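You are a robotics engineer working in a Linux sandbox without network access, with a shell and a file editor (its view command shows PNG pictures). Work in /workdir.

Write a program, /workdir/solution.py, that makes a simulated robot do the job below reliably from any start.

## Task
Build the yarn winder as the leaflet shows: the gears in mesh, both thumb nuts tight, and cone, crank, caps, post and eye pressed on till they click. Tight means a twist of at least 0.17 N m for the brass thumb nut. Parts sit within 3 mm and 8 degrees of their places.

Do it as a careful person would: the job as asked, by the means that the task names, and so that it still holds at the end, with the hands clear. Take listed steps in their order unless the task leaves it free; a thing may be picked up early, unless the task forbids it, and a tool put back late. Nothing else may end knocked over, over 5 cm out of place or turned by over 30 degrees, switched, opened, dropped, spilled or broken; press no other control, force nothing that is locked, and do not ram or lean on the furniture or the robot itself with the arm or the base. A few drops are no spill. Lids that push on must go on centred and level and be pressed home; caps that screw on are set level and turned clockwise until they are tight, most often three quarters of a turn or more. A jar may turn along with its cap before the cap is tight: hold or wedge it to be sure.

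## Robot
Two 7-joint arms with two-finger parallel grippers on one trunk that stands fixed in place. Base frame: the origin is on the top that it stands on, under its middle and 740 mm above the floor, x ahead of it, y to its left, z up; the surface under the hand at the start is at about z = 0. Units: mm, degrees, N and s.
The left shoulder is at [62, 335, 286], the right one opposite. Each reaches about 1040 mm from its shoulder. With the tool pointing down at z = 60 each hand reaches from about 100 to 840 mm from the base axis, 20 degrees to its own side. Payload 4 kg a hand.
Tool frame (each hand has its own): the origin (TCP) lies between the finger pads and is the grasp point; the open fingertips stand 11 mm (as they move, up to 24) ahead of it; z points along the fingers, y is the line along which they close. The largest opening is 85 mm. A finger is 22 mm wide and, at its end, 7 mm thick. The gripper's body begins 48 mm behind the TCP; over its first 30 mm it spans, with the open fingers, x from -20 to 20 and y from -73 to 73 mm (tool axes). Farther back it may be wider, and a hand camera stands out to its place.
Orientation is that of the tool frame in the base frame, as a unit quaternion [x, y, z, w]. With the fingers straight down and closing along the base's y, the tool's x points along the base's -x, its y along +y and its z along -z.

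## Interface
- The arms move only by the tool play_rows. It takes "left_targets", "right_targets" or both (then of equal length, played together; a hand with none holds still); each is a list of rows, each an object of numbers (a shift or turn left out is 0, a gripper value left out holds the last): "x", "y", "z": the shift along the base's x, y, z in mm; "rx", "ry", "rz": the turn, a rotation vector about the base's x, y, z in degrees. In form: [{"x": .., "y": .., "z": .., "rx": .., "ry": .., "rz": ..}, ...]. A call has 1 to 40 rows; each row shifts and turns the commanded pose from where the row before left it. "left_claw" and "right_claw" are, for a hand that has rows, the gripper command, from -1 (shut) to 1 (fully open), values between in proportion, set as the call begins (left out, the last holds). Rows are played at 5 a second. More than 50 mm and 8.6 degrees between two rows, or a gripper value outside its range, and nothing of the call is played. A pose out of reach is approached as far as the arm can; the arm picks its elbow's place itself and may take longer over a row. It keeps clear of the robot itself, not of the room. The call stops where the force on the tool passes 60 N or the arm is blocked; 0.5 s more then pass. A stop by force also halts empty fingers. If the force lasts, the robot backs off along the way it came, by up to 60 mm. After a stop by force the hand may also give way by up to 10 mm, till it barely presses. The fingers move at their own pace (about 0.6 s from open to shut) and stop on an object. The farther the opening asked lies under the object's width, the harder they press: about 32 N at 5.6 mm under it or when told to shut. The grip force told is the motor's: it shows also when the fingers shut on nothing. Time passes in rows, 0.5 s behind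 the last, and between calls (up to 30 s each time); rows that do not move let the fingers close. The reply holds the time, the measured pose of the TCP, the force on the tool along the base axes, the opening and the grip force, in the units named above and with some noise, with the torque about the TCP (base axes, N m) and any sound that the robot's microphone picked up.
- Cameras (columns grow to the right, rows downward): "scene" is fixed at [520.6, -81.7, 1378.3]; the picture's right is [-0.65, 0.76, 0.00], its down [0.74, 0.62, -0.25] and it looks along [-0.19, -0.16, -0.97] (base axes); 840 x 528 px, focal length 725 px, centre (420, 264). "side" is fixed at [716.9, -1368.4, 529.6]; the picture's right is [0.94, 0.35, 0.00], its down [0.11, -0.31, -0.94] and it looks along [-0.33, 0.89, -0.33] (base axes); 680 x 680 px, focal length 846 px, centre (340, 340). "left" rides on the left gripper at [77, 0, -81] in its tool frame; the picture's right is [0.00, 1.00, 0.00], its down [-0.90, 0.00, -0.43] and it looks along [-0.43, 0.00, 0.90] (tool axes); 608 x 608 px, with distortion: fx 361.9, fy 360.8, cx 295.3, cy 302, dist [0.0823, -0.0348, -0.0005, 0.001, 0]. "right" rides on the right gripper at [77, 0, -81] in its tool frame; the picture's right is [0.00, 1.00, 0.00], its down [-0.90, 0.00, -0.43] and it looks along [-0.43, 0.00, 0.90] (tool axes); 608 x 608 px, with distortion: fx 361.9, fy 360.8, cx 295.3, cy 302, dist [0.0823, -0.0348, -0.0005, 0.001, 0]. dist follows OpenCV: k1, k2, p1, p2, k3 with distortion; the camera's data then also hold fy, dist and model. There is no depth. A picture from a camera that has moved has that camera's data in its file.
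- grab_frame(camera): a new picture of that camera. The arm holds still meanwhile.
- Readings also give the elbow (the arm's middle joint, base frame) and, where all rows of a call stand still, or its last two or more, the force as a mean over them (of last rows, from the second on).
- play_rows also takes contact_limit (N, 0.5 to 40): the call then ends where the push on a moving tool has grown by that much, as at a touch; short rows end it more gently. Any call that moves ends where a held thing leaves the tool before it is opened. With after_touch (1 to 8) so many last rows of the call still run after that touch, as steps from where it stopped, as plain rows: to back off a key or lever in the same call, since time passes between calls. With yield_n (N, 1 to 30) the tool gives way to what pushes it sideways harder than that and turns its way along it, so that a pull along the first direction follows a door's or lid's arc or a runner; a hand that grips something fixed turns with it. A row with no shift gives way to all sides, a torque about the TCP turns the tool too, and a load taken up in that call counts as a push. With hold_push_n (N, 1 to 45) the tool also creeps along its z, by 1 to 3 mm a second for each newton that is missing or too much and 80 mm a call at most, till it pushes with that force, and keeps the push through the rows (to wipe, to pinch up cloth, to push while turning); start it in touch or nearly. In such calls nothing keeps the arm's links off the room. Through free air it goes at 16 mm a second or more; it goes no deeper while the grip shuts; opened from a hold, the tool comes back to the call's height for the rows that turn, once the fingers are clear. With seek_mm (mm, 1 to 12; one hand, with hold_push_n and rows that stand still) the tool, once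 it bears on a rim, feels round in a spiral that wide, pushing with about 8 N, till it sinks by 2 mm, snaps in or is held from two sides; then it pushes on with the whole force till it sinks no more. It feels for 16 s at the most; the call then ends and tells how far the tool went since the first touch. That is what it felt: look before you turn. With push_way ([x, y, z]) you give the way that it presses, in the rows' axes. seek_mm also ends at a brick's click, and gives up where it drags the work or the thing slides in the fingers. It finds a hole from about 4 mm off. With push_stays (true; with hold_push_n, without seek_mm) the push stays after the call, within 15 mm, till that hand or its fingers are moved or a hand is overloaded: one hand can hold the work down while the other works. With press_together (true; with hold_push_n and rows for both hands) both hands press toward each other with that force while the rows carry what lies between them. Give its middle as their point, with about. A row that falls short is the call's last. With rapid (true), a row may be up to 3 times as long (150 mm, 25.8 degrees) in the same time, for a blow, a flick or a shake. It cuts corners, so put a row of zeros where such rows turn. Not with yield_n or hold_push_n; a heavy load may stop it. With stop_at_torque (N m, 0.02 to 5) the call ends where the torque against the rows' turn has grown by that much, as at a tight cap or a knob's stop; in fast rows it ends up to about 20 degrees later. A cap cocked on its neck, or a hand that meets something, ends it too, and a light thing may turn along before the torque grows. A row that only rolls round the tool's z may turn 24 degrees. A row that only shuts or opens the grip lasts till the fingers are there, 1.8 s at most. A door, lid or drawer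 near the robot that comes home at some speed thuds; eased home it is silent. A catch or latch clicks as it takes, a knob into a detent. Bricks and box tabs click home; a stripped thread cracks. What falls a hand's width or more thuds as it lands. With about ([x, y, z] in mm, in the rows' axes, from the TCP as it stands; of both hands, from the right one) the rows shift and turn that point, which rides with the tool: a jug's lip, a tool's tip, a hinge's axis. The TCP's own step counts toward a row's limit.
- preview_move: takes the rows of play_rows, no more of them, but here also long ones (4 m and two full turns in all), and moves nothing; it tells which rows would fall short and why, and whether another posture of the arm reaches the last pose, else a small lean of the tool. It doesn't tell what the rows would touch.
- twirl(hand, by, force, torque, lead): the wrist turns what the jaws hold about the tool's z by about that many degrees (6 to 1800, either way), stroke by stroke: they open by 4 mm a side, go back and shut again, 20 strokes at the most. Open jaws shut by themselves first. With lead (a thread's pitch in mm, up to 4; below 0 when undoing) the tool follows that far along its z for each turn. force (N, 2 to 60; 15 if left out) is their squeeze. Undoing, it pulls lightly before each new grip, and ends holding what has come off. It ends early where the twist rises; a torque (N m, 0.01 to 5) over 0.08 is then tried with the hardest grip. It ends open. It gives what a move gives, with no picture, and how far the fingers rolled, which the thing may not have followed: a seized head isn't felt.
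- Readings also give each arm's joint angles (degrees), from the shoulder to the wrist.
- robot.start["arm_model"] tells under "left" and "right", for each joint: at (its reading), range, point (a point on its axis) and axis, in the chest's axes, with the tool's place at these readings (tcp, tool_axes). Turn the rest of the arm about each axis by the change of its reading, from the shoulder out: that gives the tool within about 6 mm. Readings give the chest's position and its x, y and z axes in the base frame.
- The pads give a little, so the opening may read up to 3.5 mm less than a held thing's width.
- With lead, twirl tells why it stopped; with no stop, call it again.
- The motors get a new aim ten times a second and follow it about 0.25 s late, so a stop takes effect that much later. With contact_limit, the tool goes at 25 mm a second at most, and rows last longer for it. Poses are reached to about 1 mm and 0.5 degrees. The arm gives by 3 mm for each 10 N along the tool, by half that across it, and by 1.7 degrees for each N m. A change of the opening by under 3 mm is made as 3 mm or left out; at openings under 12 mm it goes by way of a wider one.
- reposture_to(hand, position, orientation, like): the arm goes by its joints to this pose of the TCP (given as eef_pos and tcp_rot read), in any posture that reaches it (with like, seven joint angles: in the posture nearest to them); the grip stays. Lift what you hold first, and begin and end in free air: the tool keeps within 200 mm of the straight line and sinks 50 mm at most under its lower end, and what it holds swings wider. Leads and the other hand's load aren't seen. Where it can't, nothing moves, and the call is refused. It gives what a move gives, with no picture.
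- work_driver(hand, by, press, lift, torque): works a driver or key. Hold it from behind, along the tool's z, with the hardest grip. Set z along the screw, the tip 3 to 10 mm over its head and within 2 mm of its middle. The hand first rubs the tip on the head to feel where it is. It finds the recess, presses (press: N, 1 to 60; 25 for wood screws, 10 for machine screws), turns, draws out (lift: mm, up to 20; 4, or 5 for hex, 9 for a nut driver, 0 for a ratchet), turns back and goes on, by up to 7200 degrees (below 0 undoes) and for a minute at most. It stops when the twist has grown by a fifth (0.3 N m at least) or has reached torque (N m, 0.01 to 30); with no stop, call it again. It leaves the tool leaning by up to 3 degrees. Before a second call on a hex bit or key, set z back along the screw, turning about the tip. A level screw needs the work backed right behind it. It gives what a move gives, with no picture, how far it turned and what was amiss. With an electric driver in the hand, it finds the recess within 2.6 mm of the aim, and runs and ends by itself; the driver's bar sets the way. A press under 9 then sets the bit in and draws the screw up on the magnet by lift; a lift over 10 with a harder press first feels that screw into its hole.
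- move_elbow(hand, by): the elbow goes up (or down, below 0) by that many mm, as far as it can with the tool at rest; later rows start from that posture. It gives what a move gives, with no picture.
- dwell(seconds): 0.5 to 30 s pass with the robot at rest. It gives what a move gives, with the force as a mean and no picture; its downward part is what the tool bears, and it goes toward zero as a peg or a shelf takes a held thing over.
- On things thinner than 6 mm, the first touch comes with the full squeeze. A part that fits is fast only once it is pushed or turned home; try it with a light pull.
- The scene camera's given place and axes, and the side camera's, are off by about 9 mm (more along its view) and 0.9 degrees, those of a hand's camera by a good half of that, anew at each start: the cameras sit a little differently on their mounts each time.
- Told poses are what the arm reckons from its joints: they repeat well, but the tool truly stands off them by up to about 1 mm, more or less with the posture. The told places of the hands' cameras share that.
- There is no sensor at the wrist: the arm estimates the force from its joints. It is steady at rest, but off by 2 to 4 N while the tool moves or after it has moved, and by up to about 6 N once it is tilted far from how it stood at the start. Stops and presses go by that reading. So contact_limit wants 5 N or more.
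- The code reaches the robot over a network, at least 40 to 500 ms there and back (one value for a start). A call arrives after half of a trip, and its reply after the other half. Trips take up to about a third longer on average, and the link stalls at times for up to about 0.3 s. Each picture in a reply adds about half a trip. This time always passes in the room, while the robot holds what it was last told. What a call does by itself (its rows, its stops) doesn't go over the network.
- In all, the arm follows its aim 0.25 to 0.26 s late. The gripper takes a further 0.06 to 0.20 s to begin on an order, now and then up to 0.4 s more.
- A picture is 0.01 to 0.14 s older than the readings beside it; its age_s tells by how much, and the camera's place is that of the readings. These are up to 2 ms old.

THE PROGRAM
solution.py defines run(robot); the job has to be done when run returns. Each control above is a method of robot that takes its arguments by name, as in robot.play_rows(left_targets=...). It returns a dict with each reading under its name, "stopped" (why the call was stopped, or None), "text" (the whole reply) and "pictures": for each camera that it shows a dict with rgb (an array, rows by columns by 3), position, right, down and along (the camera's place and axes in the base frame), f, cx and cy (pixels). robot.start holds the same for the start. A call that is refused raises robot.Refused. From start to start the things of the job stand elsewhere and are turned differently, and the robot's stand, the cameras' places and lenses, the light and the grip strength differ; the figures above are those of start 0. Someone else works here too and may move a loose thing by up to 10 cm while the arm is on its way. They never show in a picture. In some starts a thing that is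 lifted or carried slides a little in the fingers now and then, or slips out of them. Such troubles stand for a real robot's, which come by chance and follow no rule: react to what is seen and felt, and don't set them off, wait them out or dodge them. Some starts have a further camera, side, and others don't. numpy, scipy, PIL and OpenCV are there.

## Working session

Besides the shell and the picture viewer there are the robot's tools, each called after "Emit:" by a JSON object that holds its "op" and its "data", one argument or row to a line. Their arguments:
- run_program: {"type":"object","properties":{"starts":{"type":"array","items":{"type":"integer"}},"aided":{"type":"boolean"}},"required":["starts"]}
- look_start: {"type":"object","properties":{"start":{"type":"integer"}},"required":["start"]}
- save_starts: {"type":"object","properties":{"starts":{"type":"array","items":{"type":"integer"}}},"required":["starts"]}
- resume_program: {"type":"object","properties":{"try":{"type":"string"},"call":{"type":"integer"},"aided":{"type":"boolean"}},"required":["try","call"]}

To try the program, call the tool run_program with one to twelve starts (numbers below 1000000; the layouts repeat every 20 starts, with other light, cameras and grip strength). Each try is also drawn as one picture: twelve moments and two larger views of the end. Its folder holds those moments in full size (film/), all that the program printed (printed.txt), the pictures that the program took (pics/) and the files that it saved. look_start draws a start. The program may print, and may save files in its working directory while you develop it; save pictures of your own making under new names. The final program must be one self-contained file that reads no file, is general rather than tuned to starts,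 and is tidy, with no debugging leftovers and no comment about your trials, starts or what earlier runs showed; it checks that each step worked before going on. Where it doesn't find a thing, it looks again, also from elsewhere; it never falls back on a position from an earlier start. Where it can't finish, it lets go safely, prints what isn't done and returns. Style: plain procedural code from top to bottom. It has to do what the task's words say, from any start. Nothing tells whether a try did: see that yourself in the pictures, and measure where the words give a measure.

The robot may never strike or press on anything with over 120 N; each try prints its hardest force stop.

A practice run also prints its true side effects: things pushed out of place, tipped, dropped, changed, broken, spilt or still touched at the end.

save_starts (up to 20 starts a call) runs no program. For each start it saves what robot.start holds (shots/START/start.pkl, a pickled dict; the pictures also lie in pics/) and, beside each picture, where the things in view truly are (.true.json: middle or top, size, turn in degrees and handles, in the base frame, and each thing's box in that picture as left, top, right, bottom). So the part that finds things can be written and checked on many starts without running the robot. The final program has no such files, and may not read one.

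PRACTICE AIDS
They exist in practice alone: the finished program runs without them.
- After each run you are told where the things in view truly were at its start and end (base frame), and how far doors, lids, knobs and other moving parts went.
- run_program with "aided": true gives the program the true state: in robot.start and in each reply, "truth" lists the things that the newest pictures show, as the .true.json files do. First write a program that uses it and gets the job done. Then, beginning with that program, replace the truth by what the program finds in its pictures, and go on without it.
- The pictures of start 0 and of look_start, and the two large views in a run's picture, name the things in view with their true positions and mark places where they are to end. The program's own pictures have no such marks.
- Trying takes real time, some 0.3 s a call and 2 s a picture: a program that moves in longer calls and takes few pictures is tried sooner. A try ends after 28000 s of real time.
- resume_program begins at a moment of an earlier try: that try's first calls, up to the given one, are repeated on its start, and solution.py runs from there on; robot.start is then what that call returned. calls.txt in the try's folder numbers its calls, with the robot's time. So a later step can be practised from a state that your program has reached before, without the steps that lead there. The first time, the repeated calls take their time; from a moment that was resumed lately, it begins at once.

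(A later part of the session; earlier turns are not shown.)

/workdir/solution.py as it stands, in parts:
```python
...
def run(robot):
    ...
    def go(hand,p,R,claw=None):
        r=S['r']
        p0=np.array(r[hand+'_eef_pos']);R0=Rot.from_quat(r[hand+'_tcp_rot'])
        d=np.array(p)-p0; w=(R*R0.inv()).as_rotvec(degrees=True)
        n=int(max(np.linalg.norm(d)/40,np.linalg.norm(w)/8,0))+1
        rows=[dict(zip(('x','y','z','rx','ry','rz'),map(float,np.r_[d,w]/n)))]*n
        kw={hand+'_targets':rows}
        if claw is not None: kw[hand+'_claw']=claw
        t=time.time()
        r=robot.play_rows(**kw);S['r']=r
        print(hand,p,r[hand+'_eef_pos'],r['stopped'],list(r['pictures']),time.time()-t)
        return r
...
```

View /workdir/v/a.png

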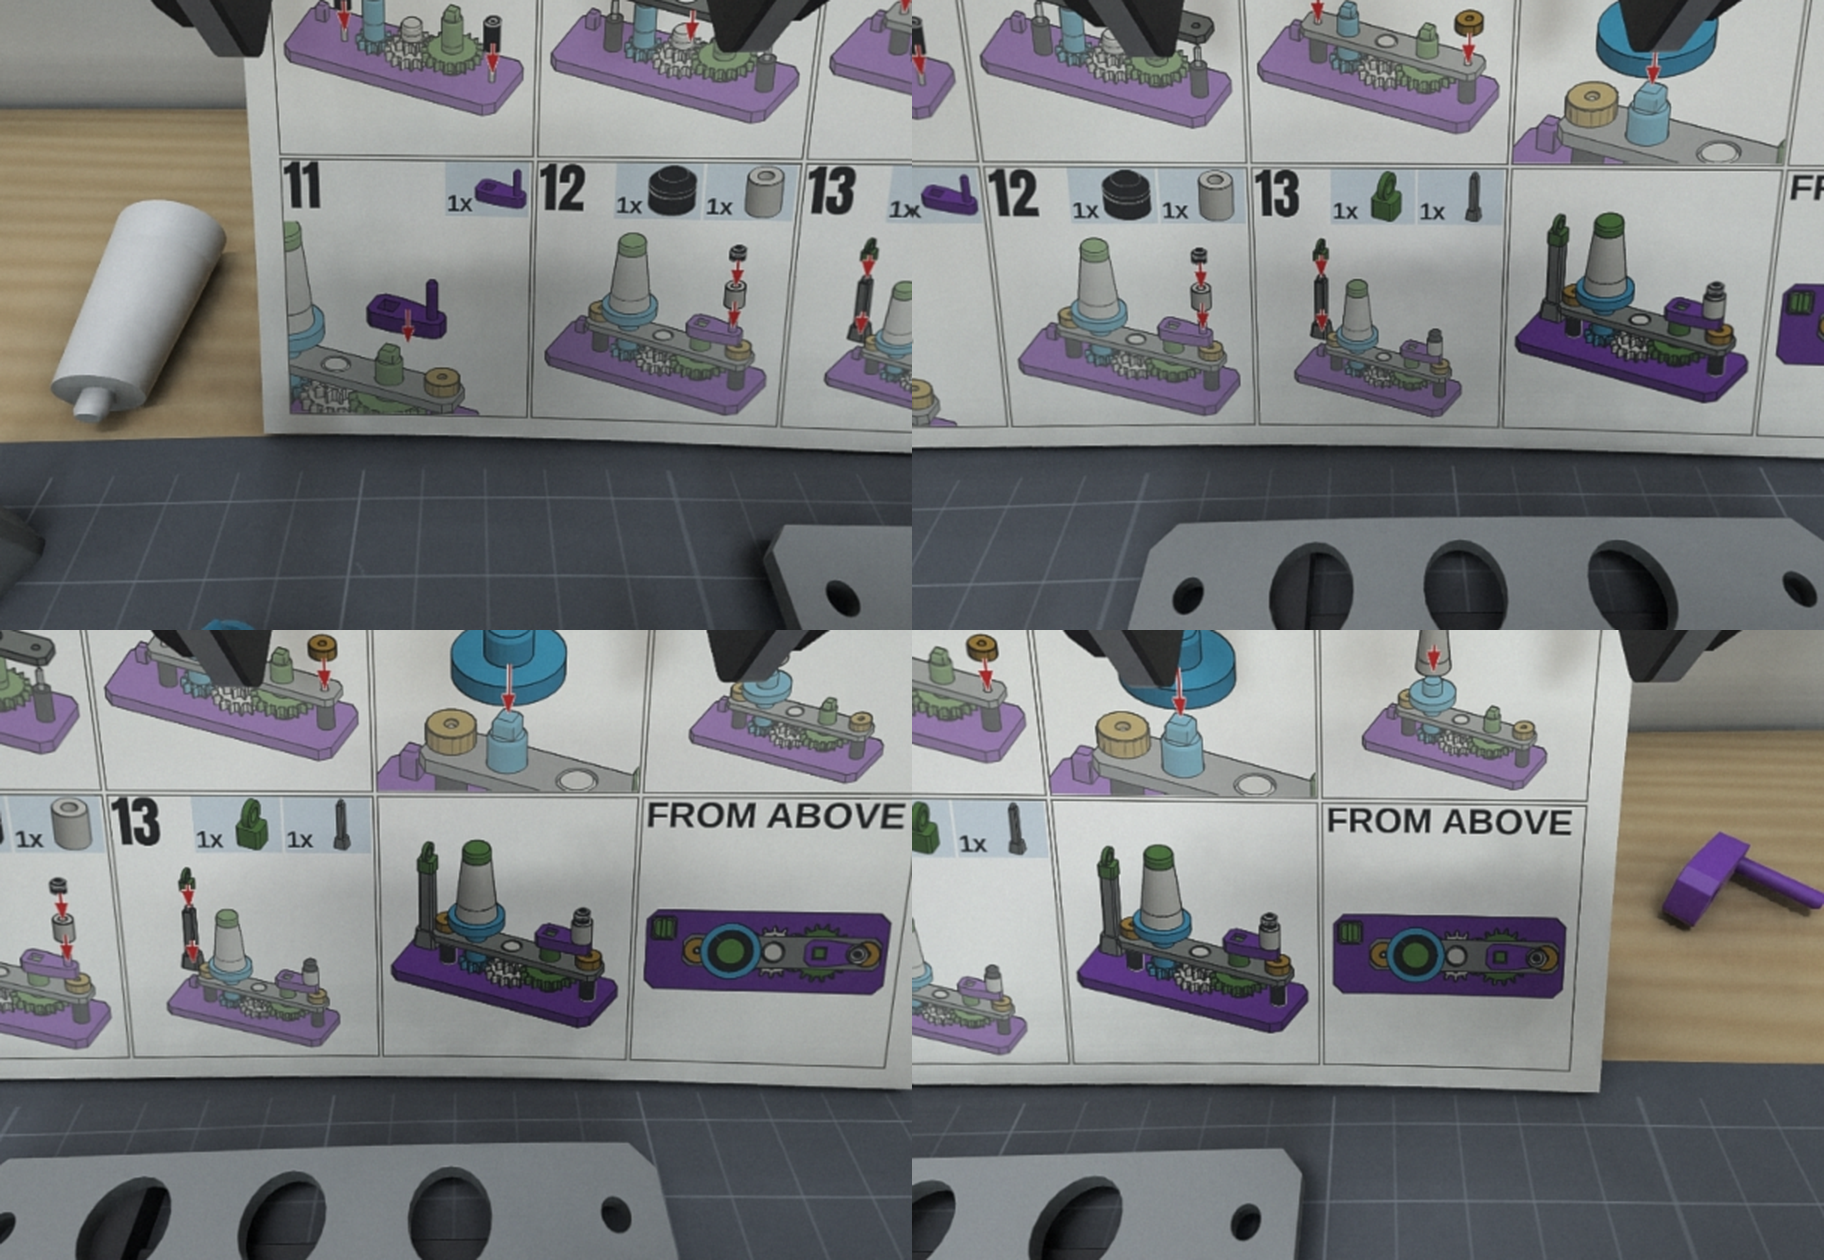

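```bash
cd /workdir; cat > t3.py <<'E'
import pickle,numpy as np,cv2,json
def proj(p,X):
    d=X-p['position'];z=d@p['along'];x=d@p['right']/z;y=d@p['down']/z
    return np.stack([p['cx']+p['f']*x,p['cy']+p['f']*y],-1)
tiles=[]
for s in range(20):
    st=pickle.load(open(f'shots/{s}/start.pkl','rb'));p=st['pictures']['scene']
    T=json.load(open(f'shots/{s}/pics/000_scene.true.json'))['things']
    pl=[t for t in T if 'plate' in t['name'].split()][0]
    a=np.radians(45*round(pl['yaw']/45));ex=np.array([np.cos(a),np.sin(a),0]);ey=np.array([-np.sin(a),np.cos(a),0])
    k=2.4
    u,v=np.meshgrid(np.arange(-560,560,k),np.arange(280,-560,-k))
    X=np.array([*pl['centre'][:2],0])+u[...,None]*ex+v[...,None]*ey
    m=proj(p,X).astype(np.float32)
    im=cv2.remap(p['rgb'],m[...,0],m[...,1],cv2.INTER_LINEAR)
    for b in ([0,0,0],[60,330,0],[60,-330,0]):
        d=np.array(b)-np.array([*pl['centre'][:2],0]);cv2.circle(im,(int((d@ex+560)/k),int((280-d@ey)/k)),int(48/k),(255,0,0),1)
    cv2.putText(im,str(s),(5,25),0,.9,(255,255,0),2)
    tiles.append(im)
for j,g in enumerate((tiles[:12],tiles[12:])):
    cv2.imwrite(f'v/top{j}.png',np.vstack([np.hstack(g[i:i+4]) for i in range(0,len(g),4)])[...,::-1])
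E
python3 t3.py
```

```text
(no output)
```

View /workdir/v/top0.png

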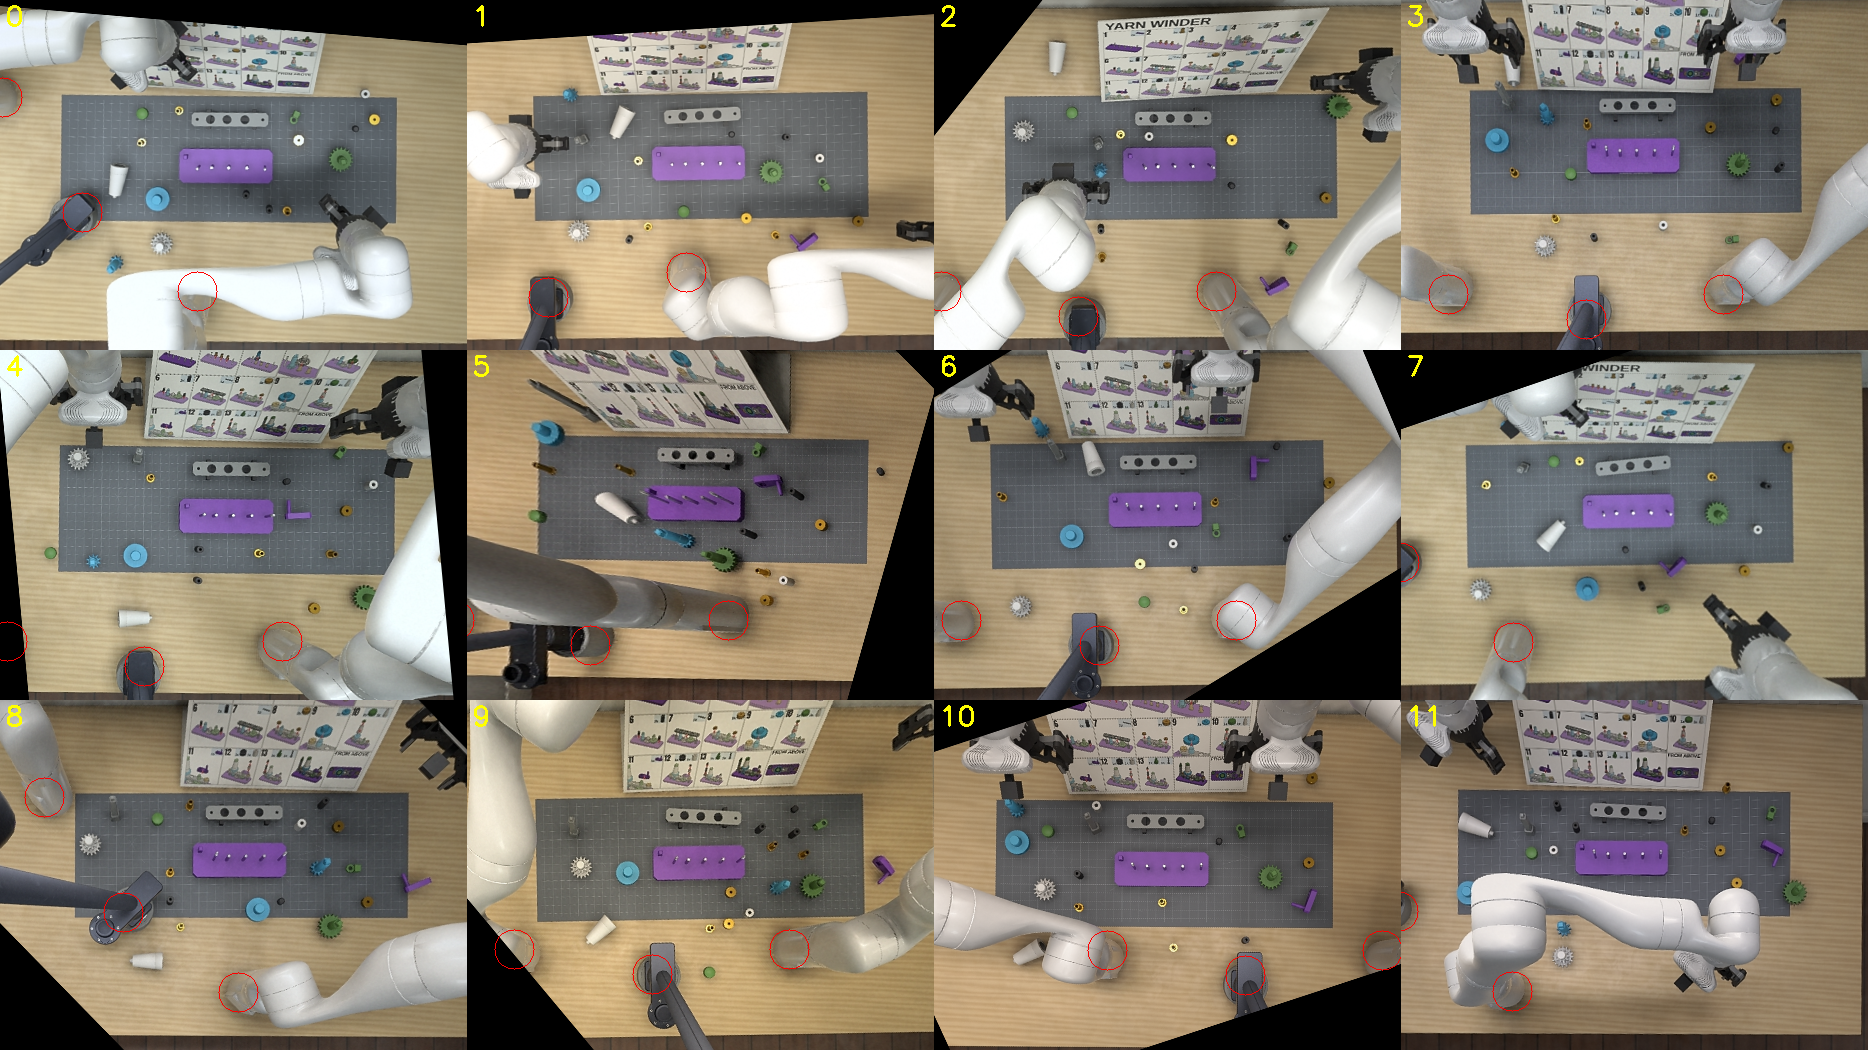

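View /workdir/v/top1.png

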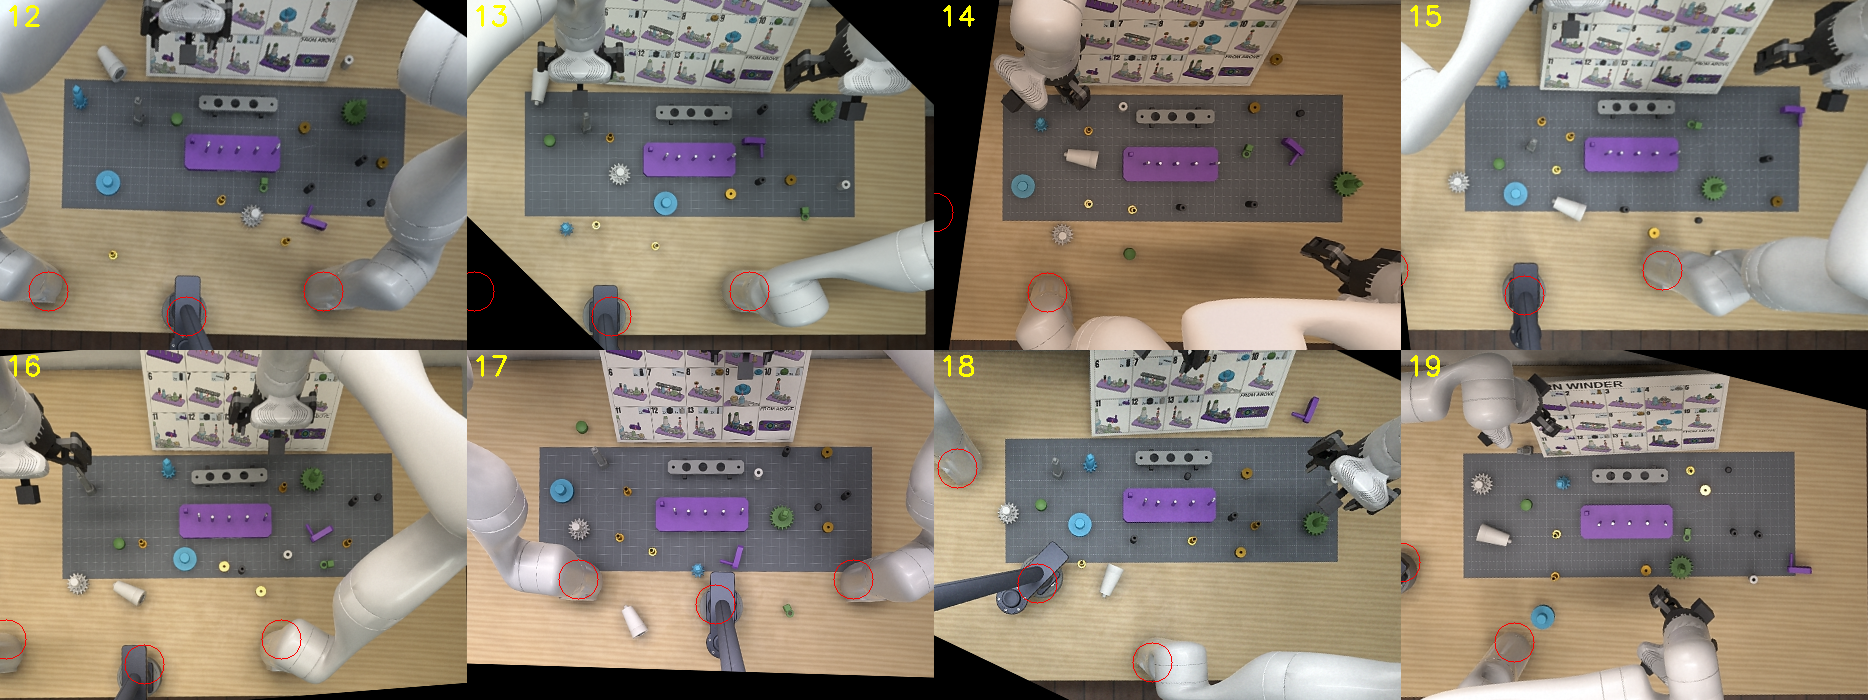

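```bash
cd /workdir; mkdir -p dev; cat > dev/x0.py <<'E'
import numpy as np, time, pickle
from scipy.spatial.transform import Rotation as Rot
D=Rot.from_quat([0,1,0,0])
def ori(yaw,tilt=0):
    return Rot.from_euler('z',yaw,degrees=True)*Rot.from_euler('y',-tilt,degrees=True)*D
class X:
    def __init__(s,robot):
        s.robot=robot;s.r=robot.start;s.shots=[]
    def pose(s,h): return np.array(s.r[h+'_eef_pos']),Rot.from_quat(s.r[h+'_tcp_rot'])
    def rows(s,h,p,R,step=40,astep=8):
        p0,R0=s.pose(h)
        d=np.array(p)-p0; w=(R*R0.inv()).as_rotvec(degrees=True)
        n=int(max(np.linalg.norm(d)/step,np.linalg.norm(w)/astep,0))+1
        return [dict(zip(('x','y','z','rx','ry','rz'),map(float,np.r_[d,w]/n)))]*n
    def go(s,h,p,R,claw=None,step=40,still=0,**k):
        kw={h+'_targets':s.rows(h,p,R,step)+[{}]*still}
        if claw is not None: kw[h+'_claw']=claw
        r=s.robot.play_rows(**kw,**k);s.r=r
        e=np.array(r[h+'_eef_pos'])-p
        print(h,np.round(p,1),'err',np.round(e,1),round((Rot.from_quat(r[h+'_tcp_rot'])*R.inv()).magnitude()*57.3,2),r['stopped'],r[h+'_joint angles'],r[h+'_ft_force'],r[h+'_gripper_width'])
        return r
    def to(s,h,p,R):
        pv=s.robot.preview_move(**{h+'_targets':s.rows(h,p,R)})
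        if 'short' in pv['text']:
            print('PV',pv['text'])
            s.r=s.robot.reposture_to(hand=h,position=list(map(float,p)),orientation=list(map(float,R.as_quat())))
            print('repost',s.r[h+'_joint angles'])
        return s.go(h,p,R)
    def shot(s,h,tag=''):
        r=s.robot.grab_frame(camera=h);s.r=r
        pic=dict(r['pictures'][h]);pic['tag']=tag;pic['hand']=h
        if h in('left','right'): pic['p']=r[h+'_eef_pos'];pic['q']=r[h+'_tcp_rot'];pic['w']=r[h+'_gripper_width']
        s.shots.append(pic);return pic
    def view(s,h,tgt,yaw,tilt,dist,up=20,tag=''):
        R=ori(yaw,tilt)
        cam=R.apply([77,0,-81]);al=R.apply([-.43,0,.9]);dn=R.apply([-.9,0,-.43])
        s.to(h,np.array(tgt)-(al*dist-dn*up)-cam,R)
        s.r=s.robot.dwell(seconds=.5)
        return s.shot(h,tag)
    def save(s): pickle.dump(s.shots,open('shots.pkl','wb'))
E
cat dev/x0.py > solution.py; cat >> solution.py <<'E'
def run(robot):
    x=X(robot)
    r=x.go('left',[300,400,330],D)
    pv=robot.preview_move(right_targets=[{'x':-50,'z':-50}]);print(pv)
    pv=robot.preview_move(right_targets=[{'x':500,'z':-50}]);print(pv['text'])
    pv=robot.preview_move(right_targets=[{'x':-340,'y':-100,'z':-200}]);print(pv['text'])
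    pv=robot.preview_move(right_targets=[{'rz':170},{'rz':170}]);print(pv['text'])
    pv=robot.preview_move(right_targets=[{'x':-400,'y':290},{'z':-200}]);print(pv['text'])
    B=[386,-113,20]
    for yaw,tilt,d in [(0,0,260),(45,0,220),(90,0,260),(135,-10,220),(90,-25,200),(0,-25,200),(0,25,220),(-45,15,220),(-90,0,260),(-90,25,220),(-135,0,220)]:
        x.view('right',B,yaw,tilt,d,tag='base')
    for y in (-20,-80,-150,-200):
        x.view('right',[386,y,35],0,35,170,tag='pins')
    for nm,t in [('plate',[486,-115,20]),('grip',[202,-174,12]),('eye',[192,-349,8]),('gear',[346,-354,30]),('nut',[437,-289,7]),('spacer',[339,-452,16]),('endcap',[431,-447,7]),('crank',[600,-381,12])]:
        for yaw,tilt in ([(0,-25),(0,30),(-80,25)] if t[0]>300 else [(60,-25),(90,25),(150,25)]):
            p,R=x.pose('right');x.go('right',[p[0],p[1],max(p[2],170)],R)
            x.view('right',t,yaw,tilt,200 if nm in('gear','plate') else 185,tag=nm)
    x.save()
E
```

```text
(no output)
```

Emit:
{"op": "run_program", "data": {
  "starts": [3]
}}

```text
start 3: the program crashed; ended at 10 s after 10 calls; force stops 0; side effects: none; picture: runs/004_start3/film.png
truly, at the start (base frame, mm): brass bush middle [447.0, 6.0, 14.0], turned 105.0 degrees; brass bush middle [332.0, 182.0, 14.0], turned 28.0 degrees; brass bush middle [222.0, 84.0, 14.0], turned -12.0 degrees; blue pinion middle [464.0, 102.0, 33.0], turned 129.0 degrees; white double gear middle [157.0, 109.0, 19.0], turned 161.0 degrees; green drive gear middle [346.0, -354.0, 33.0], turned -4.0 degrees; black spacer middle [175.0, -10.0, 16.0], turned -176.0 degrees; black spacer middle [339.0, -452.0, 16.0], turned -48.0 degrees; grey bridge plate middle [486.0, -115.0, 16.0], turned -90.0 degrees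; white crank grip middle [202.0, -174.0, 12.0], turned -114.0 degrees; blue platter middle [410.0, 222.0, 14.0], turned -130.0 degrees; brass thumb nut middle [501.0, -447.0, 7.0], turned -179.0 degrees; brass thumb nut middle [437.0, -289.0, 7.0], turned 140.0 degrees; purple crank middle [600.0, -381.0, 12.0], turned -45.0 degrees; black end cap middle [431.0, -447.0, 7.0], turned 44.0 degrees; white yarn cone middle [575.0, 181.0, 17.0], turned -178.0 degrees
truly, at the end (base frame, mm): brass bush middle [447.0, 6.0, 14.0], turned 105.0 degrees; brass bush middle [332.0, 182.0, 14.0], turned 28.0 degrees; brass bush middle [222.0, 84.0, 14.0], turned -12.0 degrees; blue pinion middle [464.0, 102.0, 33.0], turned 129.0 degrees; white double gear middle [157.0, 109.0, 19.0], turned 161.0 degrees; green drive gear middle [346.0, -354.0, 33.0], turned -4.0 degrees; black spacer middle [175.0, -10.0, 16.0], turned -176.0 degrees; black spacer middle [339.0, -452.0, 16.0], turned -48.0 degrees; grey bridge plate middle [486.0, -115.0, 16.0], turned -90.0 degrees; white crank grip middle [202.0, -174.0, 12.0], turned -114.0 degrees; blue platter middle [410.0, 222.0, 14.0], turned -130.0 degrees; brass thumb nut middle [501.0, -447.0, 7.0], turned -179.0 degrees; brass thumb nut middle [437.0, -289.0, 7.0], turned 140.0 degrees; purple crank middle [600.0, -381.0, 12.0], turned -45.0 degrees; black end cap middle [431.0, -447.0, 7.0], turned 44.0 degrees; white yarn cone middle [575.0, 181.0, 17.0], turned -178.0 degrees
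left [300 400 330] err [-0.4  0.1 -0.1] 0.32 None [-87.3, 40.8, -121.9, 108.4, 33.8, 94.8, 141.3] [-1.4, -1.2, 1.5] 85.2
{'stopped': None, 'text': 'every row is in reach', 'every row is in reach': '', 'pictures': {}}
right hand would fall short: row 1 (row 1: joint 4, 7 at its end (1 is at the shoulder); short by 204.0 mm and 0.0 degrees; no clear posture reaches the last pose from here)
right hand would fall short: row 1 (row 1: joint 4 at its end (1 is at the shoulder); short by 151.0 mm and 0.0 degrees; no clear posture reaches the last pose from here)
right hand would fall short: row 1, 2 (row 1: joint 6, 7 at its end (1 is at the shoulder); short by 1.0 mm and 99.0 degrees; another posture of the arm reaches the last pose)
right hand would fall short: row 2 (row 2: the arm would meet the robot's body; short by 179.0 mm and 0.0 degrees; no clear posture reaches the last pose from here; it does with the tool turned by [-30.0, 0.0, 0.0] degrees about the base axes)
right [ 369.2 -113.   181.6] err [-0.8 -0.5  0.4] 0.16 None [-12.9, 40.2, -75.9, 108.8, 43.0, 66.9, 100.9] [-0.8, -1.3, 0.5] 85.2
Traceback (most recent call last):
  File "solution.py", line 51, in run
    x.view('right',B,yaw,tilt,d,tag='base')
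    ~~~~~~^^^^^^^^^^^^^^^^^^^^^^^^^^^^^^^^^
  File "solution.py", line 39, in view
    return s.shot(h,tag)
           ~~~~~~^^^^^^^
  File "solution.py", line 32, in shot
    if h in('left','right'): pic['p']=r[h+'_eef_pos'];pic['q']=r[h+'_tcp_rot'];pic['w']=r[h+'_gripper_width']
                                      ~^^^^^^^^^^^^^^
KeyError: 'right_eef_pos'
```

```bash
cd /workdir; python3 - <<'E'
for f in ('dev/x0.py','solution.py'):
    s=open(f).read()
    s=s.replace("""r=s.robot.grab_frame(camera=h);s.r=r
        pic=dict(r['pictures'][h]);""","""g=s.robot.grab_frame(camera=h);r=s.r
        pic=dict(g['pictures'][h]);""")
    s=s.replace("""        print(h,np.round(p,1)""","""        if s.verbose or r['stopped'] or np.abs(e).max()>3: print(h,np.round(p,1)""").replace("s.shots=[]","s.shots=[];s.verbose=0")
    open(f,'w').write(s)
E
sed -i '/preview_move(right_targets=\[/d' solution.py
```

```text
(no output)
```

Emit:
{"op": "run_program", "data": {
  "starts": [3]
}}

```text
start 3: the program crashed; ended at 98 s after 61 calls; force stops 0; side effects: none; picture: runs/005_start3/film.png
truly, at the start (base frame, mm): brass bush middle [447.0, 6.0, 14.0], turned 105.0 degrees; brass bush middle [332.0, 182.0, 14.0], turned 28.0 degrees; brass bush middle [222.0, 84.0, 14.0], turned -12.0 degrees; blue pinion middle [464.0, 102.0, 33.0], turned 129.0 degrees; white double gear middle [157.0, 109.0, 19.0], turned 161.0 degrees; green drive gear middle [346.0, -354.0, 33.0], turned -4.0 degrees; black spacer middle [175.0, -10.0, 16.0], turned -176.0 degrees; black spacer middle [339.0, -452.0, 16.0], turned -48.0 degrees; grey bridge plate middle [486.0, -115.0, 16.0], turned -90.0 degrees; white crank grip middle [202.0, -174.0, 12.0], turned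 -114.0 degrees; blue platter middle [410.0, 222.0, 14.0], turned -130.0 degrees; brass thumb nut middle [501.0, -447.0, 7.0], turned -179.0 degrees; brass thumb nut middle [437.0, -289.0, 7.0], turned 140.0 degrees; purple crank middle [600.0, -381.0, 12.0], turned -45.0 degrees; black end cap middle [431.0, -447.0, 7.0], turned 44.0 degrees; white yarn cone middle [575.0, 181.0, 17.0], turned -178.0 degrees
truly, at the end (base frame, mm): brass bush middle [447.0, 6.0, 14.0], turned 105.0 degrees; brass bush middle [332.0, 182.0, 14.0], turned 28.0 degrees; brass bush middle [222.0, 84.0, 14.0], turned -12.0 degrees; blue pinion middle [464.0, 102.0, 33.0], turned 129.0 degrees; white double gear middle [157.0, 109.0, 19.0], turned 161.0 degrees; green drive gear middle [346.0, -354.0, 33.0], turned -4.0 degrees; black spacer middle [175.0, -10.0, 16.0], turned -176.0 degrees; black spacer middle [339.0, -452.0, 16.0], turned -48.0 degrees; grey bridge plate middle [486.0, -115.0, 16.0], turned -90.0 degrees; white crank grip middle [202.0, -174.0, 12.0], turned -114.0 degrees; blue platter middle [410.0, 222.0, 14.0], turned -130.0 degrees; brass thumb nut middle [501.0, -447.0, 7.0], turned -179.0 degrees; brass thumb nut middle [437.0, -289.0, 7.0], turned 140.0 degrees; purple crank middle [600.0, -381.0, 12.0], turned -45.0 degrees; black end cap middle [431.0, -447.0, 7.0], turned 44.0 degrees; white yarn cone middle [575.0, 181.0, 17.0], turned -178.0 degrees
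PV right hand would fall short: row 3, 4, 5, 6 (row 3: joint 6, 7 at its end (1 is at the shoulder); short by 6.0 mm and 6.0 degrees; another posture of the arm reaches the last pose)
repost [28.5, 25.1, -21.8, 111.8, 25.9, 48.6, -111.2]
PV right hand would fall short: row 1, 2, 3, 4, 5, 6 (row 1: the arm would meet the robot's body; short by 3.0 mm and 3.0 degrees; another posture of the arm reaches the last pose)
repost [58.7, 24.0, 11.2, 113.3, 15.2, 45.1, 75.5]
PV right hand would fall short: row 1, 2 (row 1: joint 4 at its end (1 is at the shoulder); short by 27.0 mm and 1.0 degrees; no clear posture reaches the last pose from here; it does with the tool turned by [-12.0, 0.0, -9.0] degrees about the base axes)
Traceback (most recent call last):
  File "solution.py", line 48, in run
    x.view('right',[386,y,35],0,35,170,tag='pins')
    ~~~~~~^^^^^^^^^^^^^^^^^^^^^^^^^^^^^^^^^^^^^^^^
  File "solution.py", line 37, in view
    s.to(h,np.array(tgt)-(al*dist-dn*up)-cam,R)
    ~~~~^^^^^^^^^^^^^^^^^^^^^^^^^^^^^^^^^^^^^^^
  File "solution.py", line 26, in to
    s.r=s.robot.reposture_to(hand=h,position=list(map(float,p)),orientation=list(map(float,R.as_quat())))
        ~~~~~~~~~~~~~~~~~~~~^^^^^^^^^^^^^^^^^^^^^^^^^^^^^^^^^^^^^^^^^^^^^^^^^^^^^^^^^^^^^^^^^^^^^^^^^^^^^
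Refused: it found no way there; nothing moved
```

```bash
cd /workdir; cat runs/005_start3/calls.txt | head -40 | tr '\n' ';'; cat > dev/kin0.py <<'E'
import numpy as np
from scipy.spatial.transform import Rotation as Rot
ARM={}
def skew(w): return np.array([[0,-w[2],w[1]],[w[2],0,-w[0]],[-w[1],w[0],0]])
def load_arms(start):
    chest=np.array(start['chest position'])
    for h in('left','right'):
        m=start['arm_model'][h]
        a=ARM[h]=dict(at=np.array(m['at']),limit=np.array(m['range']),point=np.array(m['point'])+chest,axis=np.array(m['axis']),tcp=np.array(m['tcp'])+chest,tool=np.array(m['tool_axes']).T)
        a['axis']/=np.linalg.norm(a['axis'],axis=1)[:,None]
        P,A,R=forward(h,np.zeros((1,7)))
        a['sign']=np.sign(np.where(np.arange(7)%2,A[0,:,1],A[0,:,2]));a['tool0']=R[0]
        a['len']=np.diff(P[0,[1,3,5,7],2])
def forward(h,Q):
    a=ARM[h];n=len(Q);R=np.tile(np.eye(3),(n,1,1));t=np.zeros((n,3));P=[];A=[]
    d=np.radians(Q-a['at'])
    for i in range(7):
        P.append(R@a['point'][i]+t);A.append(R@a['axis'][i])
        K=skew(a['axis'][i]);R=R@(np.eye(3)+np.sin(d[:,i,None,None])*K+(1-np.cos(d[:,i,None,None]))*(K@K))
        t=P[-1]-R@a['point'][i]
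    P.append(R@a['tcp']+t)
    return np.stack(P,1),np.stack(A,1),R@a['tool']
def unit(v): return v/np.maximum(np.linalg.norm(v,axis=-1,keepdims=True),1e-9)
def zyz(M,flip):
    e=np.degrees(np.stack([np.arctan2(M[:,1,2],M[:,0,2]),np.arccos(np.clip(M[:,2,2],-1,1)),np.arctan2(M[:,2,1],-M[:,2,0])],1))
    return e*[1,-1,1]+[180,0,180] if flip else e
def polish(h,Q,p,R,n=4):
    for k in range(n+1):
        P,A,F=forward(h,Q)
        e=np.concatenate([p-P[:,7],300*Rot.from_matrix(R@F.transpose(0,2,1)).as_rotvec()],1)
        if k==n: break
        J=np.concatenate([np.cross(A,P[:,7:]-P[:,:7]),300*A],2)
        Q=Q+np.degrees(J@np.linalg.solve(J.transpose(0,2,1)@J+100*np.eye(6),e[...,None]))[...,0]
    return Q,np.linalg.norm(e,axis=1)
def postures(h,p,R):
    a=ARM[h];l1,l2,l3=a['len'];S=a['point'][0]*[1,1,0]+[0,0,a['point'][1,2]]
    v=p-R[:,2]*l3-S;d=np.linalg.norm(v)
    if not 235<d<l1+l2-3: return np.zeros((0,7))
    u=v/d;up=unit(np.array([0,0,1.])-u*u[2]);side=np.cross(u,up)
    c=(l1*l1-l2*l2+d*d)/(2*d);f=np.radians([1,-20,20,-40,40,-60,60])[:,None]
    E=c*u+np.sqrt(l1*l1-c*c)*(np.cos(f)*up+np.sin(f)*side)
    y=unit(np.cross(E,v-E));U=np.stack([np.cross(y,unit(E)),y,unit(E)],2)
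    F=np.stack([np.cross(y,unit(v-E)),y,unit(v-E)],2)
    bend=np.degrees(np.arccos(np.sum(unit(E)*unit(v-E),1)))[:,None]
    Wr=F.transpose(0,2,1)@R@a['tool0'].T
    Q=np.vstack([np.hstack([zyz(U,i),bend,zyz(Wr,j)]) for i in(0,1) for j in(0,1)])*a['sign']
    Q,e=polish(h,Q,p,R);Q=(Q+180)%360-180
    return Q[(e<2)&(margin(h,Q)>0)]
def margin(h,Q):
    L=ARM[h]['limit'];return np.minimum(Q-L[:,0],L[:,1]-Q).min(-1)
E
cat > t4.py <<'E'
exec(open('dev/kin0.py').read())
import pickle,time
np.set_printoptions(precision=1,suppress=True,linewidth=150)
st=pickle.load(open('shots/3/start.pkl','rb'));load_arms(st)
for h in ARM:
    P,A,R=forward(h,np.zeros((1,7)));print(P[0],ARM[h]['sign'],ARM[h]['len'],R[0])
print(forward('right',np.array([[-12.9, 40.2, -75.9, 108.8, 43.0, 66.9, 100.9]]))[0][0,7],'368.4 -113.5 182')
print(forward('left',np.array([[-87.3, 40.8, -121.9, 108.4, 33.8, 94.8, 141.3]]))[0][0,7])
t=time.time();Q=postures('right',np.array([369,-113,182.]),np.diag([-1.,1,-1]));print(Q,time.time()-t)
E
python3 t4.py
```

```text
1 4.2 s play_rows;2 4.5 s preview_move;3 6.7 s play_rows;4 8.0 s dwell;5 8.3 s grab_frame;6 8.8 s preview_move;7 10.8 s play_rows;8 12.1 s dwell;9 12.4 s grab_frame;10 12.9 s preview_move;11 15.0 s play_rows;12 16.3 s dwell;13 16.6 s grab_frame;14 17.1 s preview_move;15 32.5 s reposture_to;16 33.5 s play_rows;17 34.9 s dwell;18 35.2 s grab_frame;19 35.7 s preview_move;20 37.7 s play_rows;21 39.0 s dwell;22 39.3 s grab_frame;23 39.8 s preview_move;24 43.0 s play_rows;25 44.3 s dwell;26 44.6 s grab_frame;27 45.2 s preview_move;28 47.5 s play_rows;29 48.8 s dwell;30 49.1 s grab_frame;31 49.6 s preview_move;32 62.6 s reposture_to;33 63.6 s play_rows;34 65.0 s dwell;35 65.2 s grab_frame;36 65.8 s preview_move;37 67.8 s play_rows;38 69.2 s dwell;39 69.5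 s grab_frame;40 70.0 s preview_move;[[  60.2  330.1  157.5]
 [  60.2  335.5  285.8]
 [  60.2  341.8  496.2]
 [  60.2  335.4  706.5]
 [  60.1  329.1  915. ]
 [  60.2  328.9 1021. ]
 [  60.2  328.7 1188.4]
 [  60.2  328.7 1330.5]] [-1.  1.  1.  1.  1.  1.  1.] [420.7 314.4 309.5] [[-1.  0.  0.]
 [-0. -1. -0.]
 [ 0. -0.  1.]]
[[  60.2 -329.9  157.5]
 [  60.1 -335.3  285.8]
 [  60.1 -341.6  496.3]
 [  60.1 -335.3  706.6]
 [  60.1 -328.9  915.2]
 [  60.1 -328.7 1021. ]
 [  60.1 -328.6 1188.5]
 [  60.1 -328.6 1330.5]] [ 1.  1. -1.  1. -1.  1. -1.] [420.8 314.4 309.5] [[-1.  0. -0.]
 [-0. -1. -0.]
 [-0. -0.  1.]]
[ 368.1 -114.2  181.5] 368.4 -113.5 182
[299.5 400.1 329.8]
[[  32.7   18.2   -2.8  110.1    1.1   51.8  144. ]
 [  71.2   22.4   48.6  111.4  -20.4   55.1  167.1]
 [   0.3   25.3  -47.2  109.    22.4   55.3  122.2]
 [  85.8   34.    76.   111.8  -37.1   64.3 -174.4]
 [ -11.9   37.6  -72.3  108.6   40.1   64.6  104. ]
 [  88.7   47.9   93.   111.9  -49.3   77.7 -160.2]
 [ -14.3   51.   -88.5  108.6   52.7   77.3   90.6]
 [  71.3   22.4   48.6  111.3  159.6  -55.1  -13. ]
 [   0.4   25.3  -47.2  109.  -157.6  -55.3  -57.9]
 [  85.8   34.1   76.   111.7  142.9  -64.4    5.6]
 [ -11.9   37.6  -72.3  108.7 -139.9  -64.5  -76.1]
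 [  88.7   48.    93.   111.7  130.6  -77.8   19.7]
 [ -14.3   50.9  -88.5  108.7 -127.3  -77.2  -89.5]
 [-112.8  -24.  -131.9  109.1  -21.4   56.2  170.6]
 [ -99.   -35.5 -105.9  108.8  -37.9   65.6 -172.5]
 [ 163.4  -36.3  105.7  111.7   39.6   63.4  105.6]
 [ -95.6  -48.6  -89.1  108.7  -50.    78.4 -159.6]
 [ 161.6  -50.4   89.5  111.8   52.4   76.7   91. ]
 [-112.7  -24.1 -131.9  109.   158.6  -56.2   -9.5]
 [ -99.   -35.6 -105.9  108.7  142.1  -65.7    7.4]
 [ 163.4  -36.3  105.7  111.8 -140.5  -63.4  -74.5]
 [ -95.6  -48.7  -89.1  108.6  130.   -78.5   20.3]
 [ 161.6  -50.4   89.4  111.9 -127.7  -76.7  -89.1]] 0.008055686950683594
```

```bash
cd /workdir; python3 - <<'E'
s=open('dev/x0.py').read()
a=s.index("    def to(s,h,p,R):");b=s.index("    def shot(")
s=s[:a]+'''    def to(s,h,p,R):
        p=np.array(p,float)
        Q=postures(h,p,R.as_matrix());Q=Q[margin(h,Q)>3]
        if not len(Q): return None
        pv=s.robot.preview_move(**{h+'_targets':s.rows(h,p,R)})
        if 'short' in pv['text']:
            if 'no clear' in pv['text']: print('PV',pv['text']);return None
            q=Q[np.argmax(np.minimum(margin(h,Q),40)+forward(h,Q)[0][:,3,2]*.2-np.abs(Q[:,[0,2,4]]).sum(1)*.1)]
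            p0,R0=s.pose(h);s.go(h,[p0[0],p0[1],max(p0[2],230)],R0)
            try: s.r=s.robot.reposture_to(hand=h,position=[float(p[0]),float(p[1]),float(max(p[2],230))],orientation=list(map(float,R.as_quat())),like=list(map(float,q)))
            except s.robot.Refused as e: print('refused',e);return None
        return s.go(h,p,R)
'''+s[b:]
s=s.replace("        s.to(h,np.array(tgt)-(al*dist-dn*up)-cam,R)","        if s.to(h,np.array(tgt)-(al*dist-dn*up)-cam,R) is None: return print('skip',tag,yaw,tilt)")
s=s.replace("s.shots=[];","s.shots=[];load_arms(s.r);")
s=s.replace("    def save(s)","    def up(s,h,z=170):\n        p,R=s.pose(h)\n        if p[2]<z: s.go(h,[p[0],p[1],z],R)\n    def save(s)")
open('dev/x0.py','w').write(s)
E
cat dev/kin0.py dev/x0.py > solution.py; cat >> solution.py <<'E'
def run(robot):
    x=X(robot)
    r=x.go('left',[400,300,330],D)
    B=[386,-113,20]
    for yaw,tilt,d in [(0,0,260),(0,-25,200),(-45,15,220),(-90,0,260),(-90,25,220),(-135,0,220),(180,0,240),(180,25,220),(135,-10,220),(90,0,260),(90,-25,200)]:
        x.view('right',B,yaw,tilt,d,tag='base')
    for y in (-20,-80,-150,-200):
        x.view('right',[386,y,35],180,35,175,tag='pins')
    for nm,t in [('plate',[486,-115,20]),('grip',[202,-174,12]),('eye',[192,-349,8]),('gear',[346,-354,30]),('nut',[437,-289,7]),('spacer',[339,-452,16]),('endcap',[431,-447,7]),('crank',[600,-381,12])]:
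        for yaw,tilt in ([(180,-25),(170,35),(-100,25)] if t[0]<480 else [(-20,-25),(-40,20),(-90,20)] if nm=='plate' else [(-50,-25),(-45,30),(-90,10),(90,0)]):
            if nm=='crank' and yaw==90: yaw=-135
            x.up('right')
            x.view('right',t,yaw,tilt,200 if nm in('gear','plate') else 175,tag=nm)
    x.up('right',300);x.to('right',[400,-400,300],ori(-90))
    for yaw,tilt,d in [(-90,0,260),(-90,25,220),(-135,0,220),(180,0,240),(180,25,220),(135,-10,220),(90,0,260),(90,-25,200)]:
        x.view('left',B,yaw,tilt,d,tag='base')
    for nm,t in [('bush',[332,182,14]),('gcap',[347,36,5]),('double',[157,109,19]),('platter',[410,222,14]),('pinion',[464,102,33]),('post',[505,180,50]),('cone',[575,181,17])]:
        for yaw,tilt in ([(180,-25),(170,35),(100,25)] if t[0]<450 else [(90,-25),(45,30),(90,20)]):
            x.up('left',200)
            x.view('left',t,yaw,tilt,230 if nm in('post','cone') else 200 if nm=='pinion' else 175,tag=nm)
    x.save()
E
```

```text
(no output)
```

Emit:
{"op": "run_program", "data": {
  "starts": [3]
}}

```text
start 3: the program ran to its end; ended at 356 s after 284 calls; force stops 0; side effects: none; picture: runs/006_start3/film.png
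truly, at the start (base frame, mm): brass bush middle [447.0, 6.0, 14.0], turned 105.0 degrees; brass bush middle [332.0, 182.0, 14.0], turned 28.0 degrees; brass bush middle [222.0, 84.0, 14.0], turned -12.0 degrees; blue pinion middle [464.0, 102.0, 33.0], turned 129.0 degrees; white double gear middle [157.0, 109.0, 19.0], turned 161.0 degrees; green drive gear middle [346.0, -354.0, 33.0], turned -4.0 degrees; black spacer middle [175.0, -10.0, 16.0], turned -176.0 degrees; black spacer middle [339.0, -452.0, 16.0], turned -48.0 degrees; grey bridge plate middle [486.0, -115.0, 16.0], turned -90.0 degrees; white crank grip middle [202.0, -174.0, 12.0], turned -114.0 degrees; blue platter middle [410.0, 222.0, 14.0], turned -130.0 degrees; brass thumb nut middle [501.0, -447.0, 7.0], turned -179.0 degrees; brass thumb nut middle [437.0, -289.0, 7.0], turned 140.0 degrees; purple crank middle [600.0, -381.0, 12.0], turned -45.0 degrees; black end cap middle [431.0, -447.0, 7.0], turned 44.0 degrees; white yarn cone middle [575.0, 181.0, 17.0], turned -178.0 degrees
truly, at the end (base frame, mm): brass bush middle [447.0, 6.0, 14.0], turned 105.0 degrees; brass bush middle [332.0, 182.0, 14.0], turned 28.0 degrees; brass bush middle [222.0, 84.0, 14.0], turned -12.0 degrees; blue pinion middle [464.0, 102.0, 33.0], turned 129.0 degrees; white double gear middle [157.0, 109.0, 19.0], turned 161.0 degrees; green drive gear middle [346.0, -354.0, 33.0], turned -4.0 degrees; black spacer middle [175.0, -10.0, 16.0], turned -176.0 degrees; black spacer middle [339.0, -452.0, 16.0], turned -48.0 degrees; grey bridge plate middle [486.0, -115.0, 16.0], turned -90.0 degrees; white crank grip middle [202.0, -174.0, 12.0], turned -114.0 degrees; blue platter middle [410.0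, 222.0, 14.0], turned -130.0 degrees; brass thumb nut middle [501.0, -447.0, 7.0], turned -179.0 degrees; brass thumb nut middle [437.0, -289.0, 7.0], turned 140.0 degrees; purple crank middle [600.0, -381.0, 12.0], turned -45.0 degrees; black end cap middle [431.0, -447.0, 7.0], turned 44.0 degrees; white yarn cone middle [575.0, 181.0, 17.0], turned -179.0 degrees
skip grip 180 -25
skip eye 180 -25
skip eye -100 25
skip gear 180 -25
skip nut 180 -25
skip spacer 180 -25
skip endcap 180 -25
right [ 634.6 -422.3   80.8] err [-16.3  -2.3   0.8] 0.35 stopped in row 9 (right hand): the arm was blocked (hand on something outside); the commanded pose is now the measured one [-32.8, 73.6, -57.5, 45.5, 34.8, 95.0, 126.4] [1.0, 2.1, -1.4] 85.2
skip bush 180 -25
skip platter 180 -25
```

```bash
cd /workdir; ls -la runs/006_start3; cat > mont.py <<'E'
import pickle,sys,cv2,numpy as np
def mont(ims,cols,fn):
    h=max(i.shape[0] for i in ims);w=max(i.shape[1] for i in ims)
    o=np.zeros((h*((len(ims)+cols-1)//cols),w*cols,3),np.uint8)
    for k,i in enumerate(ims): o[k//cols*h:k//cols*h+i.shape[0],k%cols*w:k%cols*w+i.shape[1]]=i
    cv2.imwrite(fn,o[...,::-1])
def lab(im,t):
    im=np.ascontiguousarray(im).copy();cv2.putText(im,str(t),(3,14),0,.5,(255,255,0),1,cv2.LINE_AA);return im
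E
python3 - <<'E'
from mont import *
S=pickle.load(open('runs/006_start3/shots.pkl','rb'))
print([(i,s['hand'][0],s['tag']) for i,s in enumerate(S)])
mont([lab(S[i]['rgb'],i) for i in (0,3,6,11,13,7)],3,'v/a.png')
c=[lab(cv2.resize(s['rgb'][150:370,185:405],None,fx=1.4,fy=1.4,interpolation=cv2.INTER_CUBIC),f"{i} {s['tag']}") for i,s in enumerate(S) if s['tag'] not in('base','pins','plate')]
mont(c[:20],5,'v/b.png');mont(c[20:],5,'v/c.png')
E
```

```text
total 66464
drwxr-xr-x 4 agent agent     4096 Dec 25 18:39 .
drwxr-xr-x 7 agent agent     4096 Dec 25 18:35 ..
-rw-r--r-- 1 agent agent     6050 Jan  1  1970 calls.txt
drwxr-xr-x 2 agent agent     4096 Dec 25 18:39 film
-rw-r--r-- 1 agent agent  1444371 Jan  1  1970 film.png
drwxr-xr-x 2 agent agent     4096 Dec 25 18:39 pics
-rw-r--r-- 1 agent agent      415 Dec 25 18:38 printed.txt
-rw-r--r-- 1 agent agent 66573679 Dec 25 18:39 shots.pkl
-rw-r--r-- 1 agent agent     6967 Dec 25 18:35 solution.py
[(0, 'r', 'base'), (1, 'r', 'base'), (2, 'r', 'base'), (3, 'r', 'base'), (4, 'r', 'base'), (5, 'r', 'base'), (6, 'r', 'base'), (7, 'r', 'base'), (8, 'r', 'base'), (9, 'r', 'base'), (10, 'r', 'base'), (11, 'r', 'pins'), (12, 'r', 'pins'), (13, 'r', 'pins'), (14, 'r', 'pins'), (15, 'r', 'plate'), (16, 'r', 'plate'), (17, 'r', 'plate'), (18, 'r', 'grip'), (19, 'r', 'grip'), (20, 'r', 'eye'), (21, 'r', 'gear'), (22, 'r', 'gear'), (23, 'r', 'nut'), (24, 'r', 'nut'), (25, 'r', 'spacer'), (26, 'r', 'spacer'), (27, 'r', 'endcap'), (28, 'r', 'endcap'), (29, 'r', 'crank'), (30, 'r', 'crank'), (31, 'r', 'crank'), (32, 'r', 'crank'), (33, 'l', 'base'), (34, 'l', 'base'), (35, 'l', 'base'), (36, 'l', 'base'), (37, 'l', 'base'), (38, 'l', 'base'), (39, 'l', 'base'), (40, 'l', 'base'), (41, 'l', 'bush'), (42, 'l', 'bush'), (43, 'l', 'gcap'),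 (44, 'l', 'gcap'), (45, 'l', 'gcap'), (46, 'l', 'double'), (47, 'l', 'double'), (48, 'l', 'double'), (49, 'l', 'platter'), (50, 'l', 'platter'), (51, 'l', 'pinion'), (52, 'l', 'pinion'), (53, 'l', 'pinion'), (54, 'l', 'post'), (55, 'l', 'post'), (56, 'l', 'post'), (57, 'l', 'cone'), (58, 'l', 'cone'), (59, 'l', 'cone')]
```

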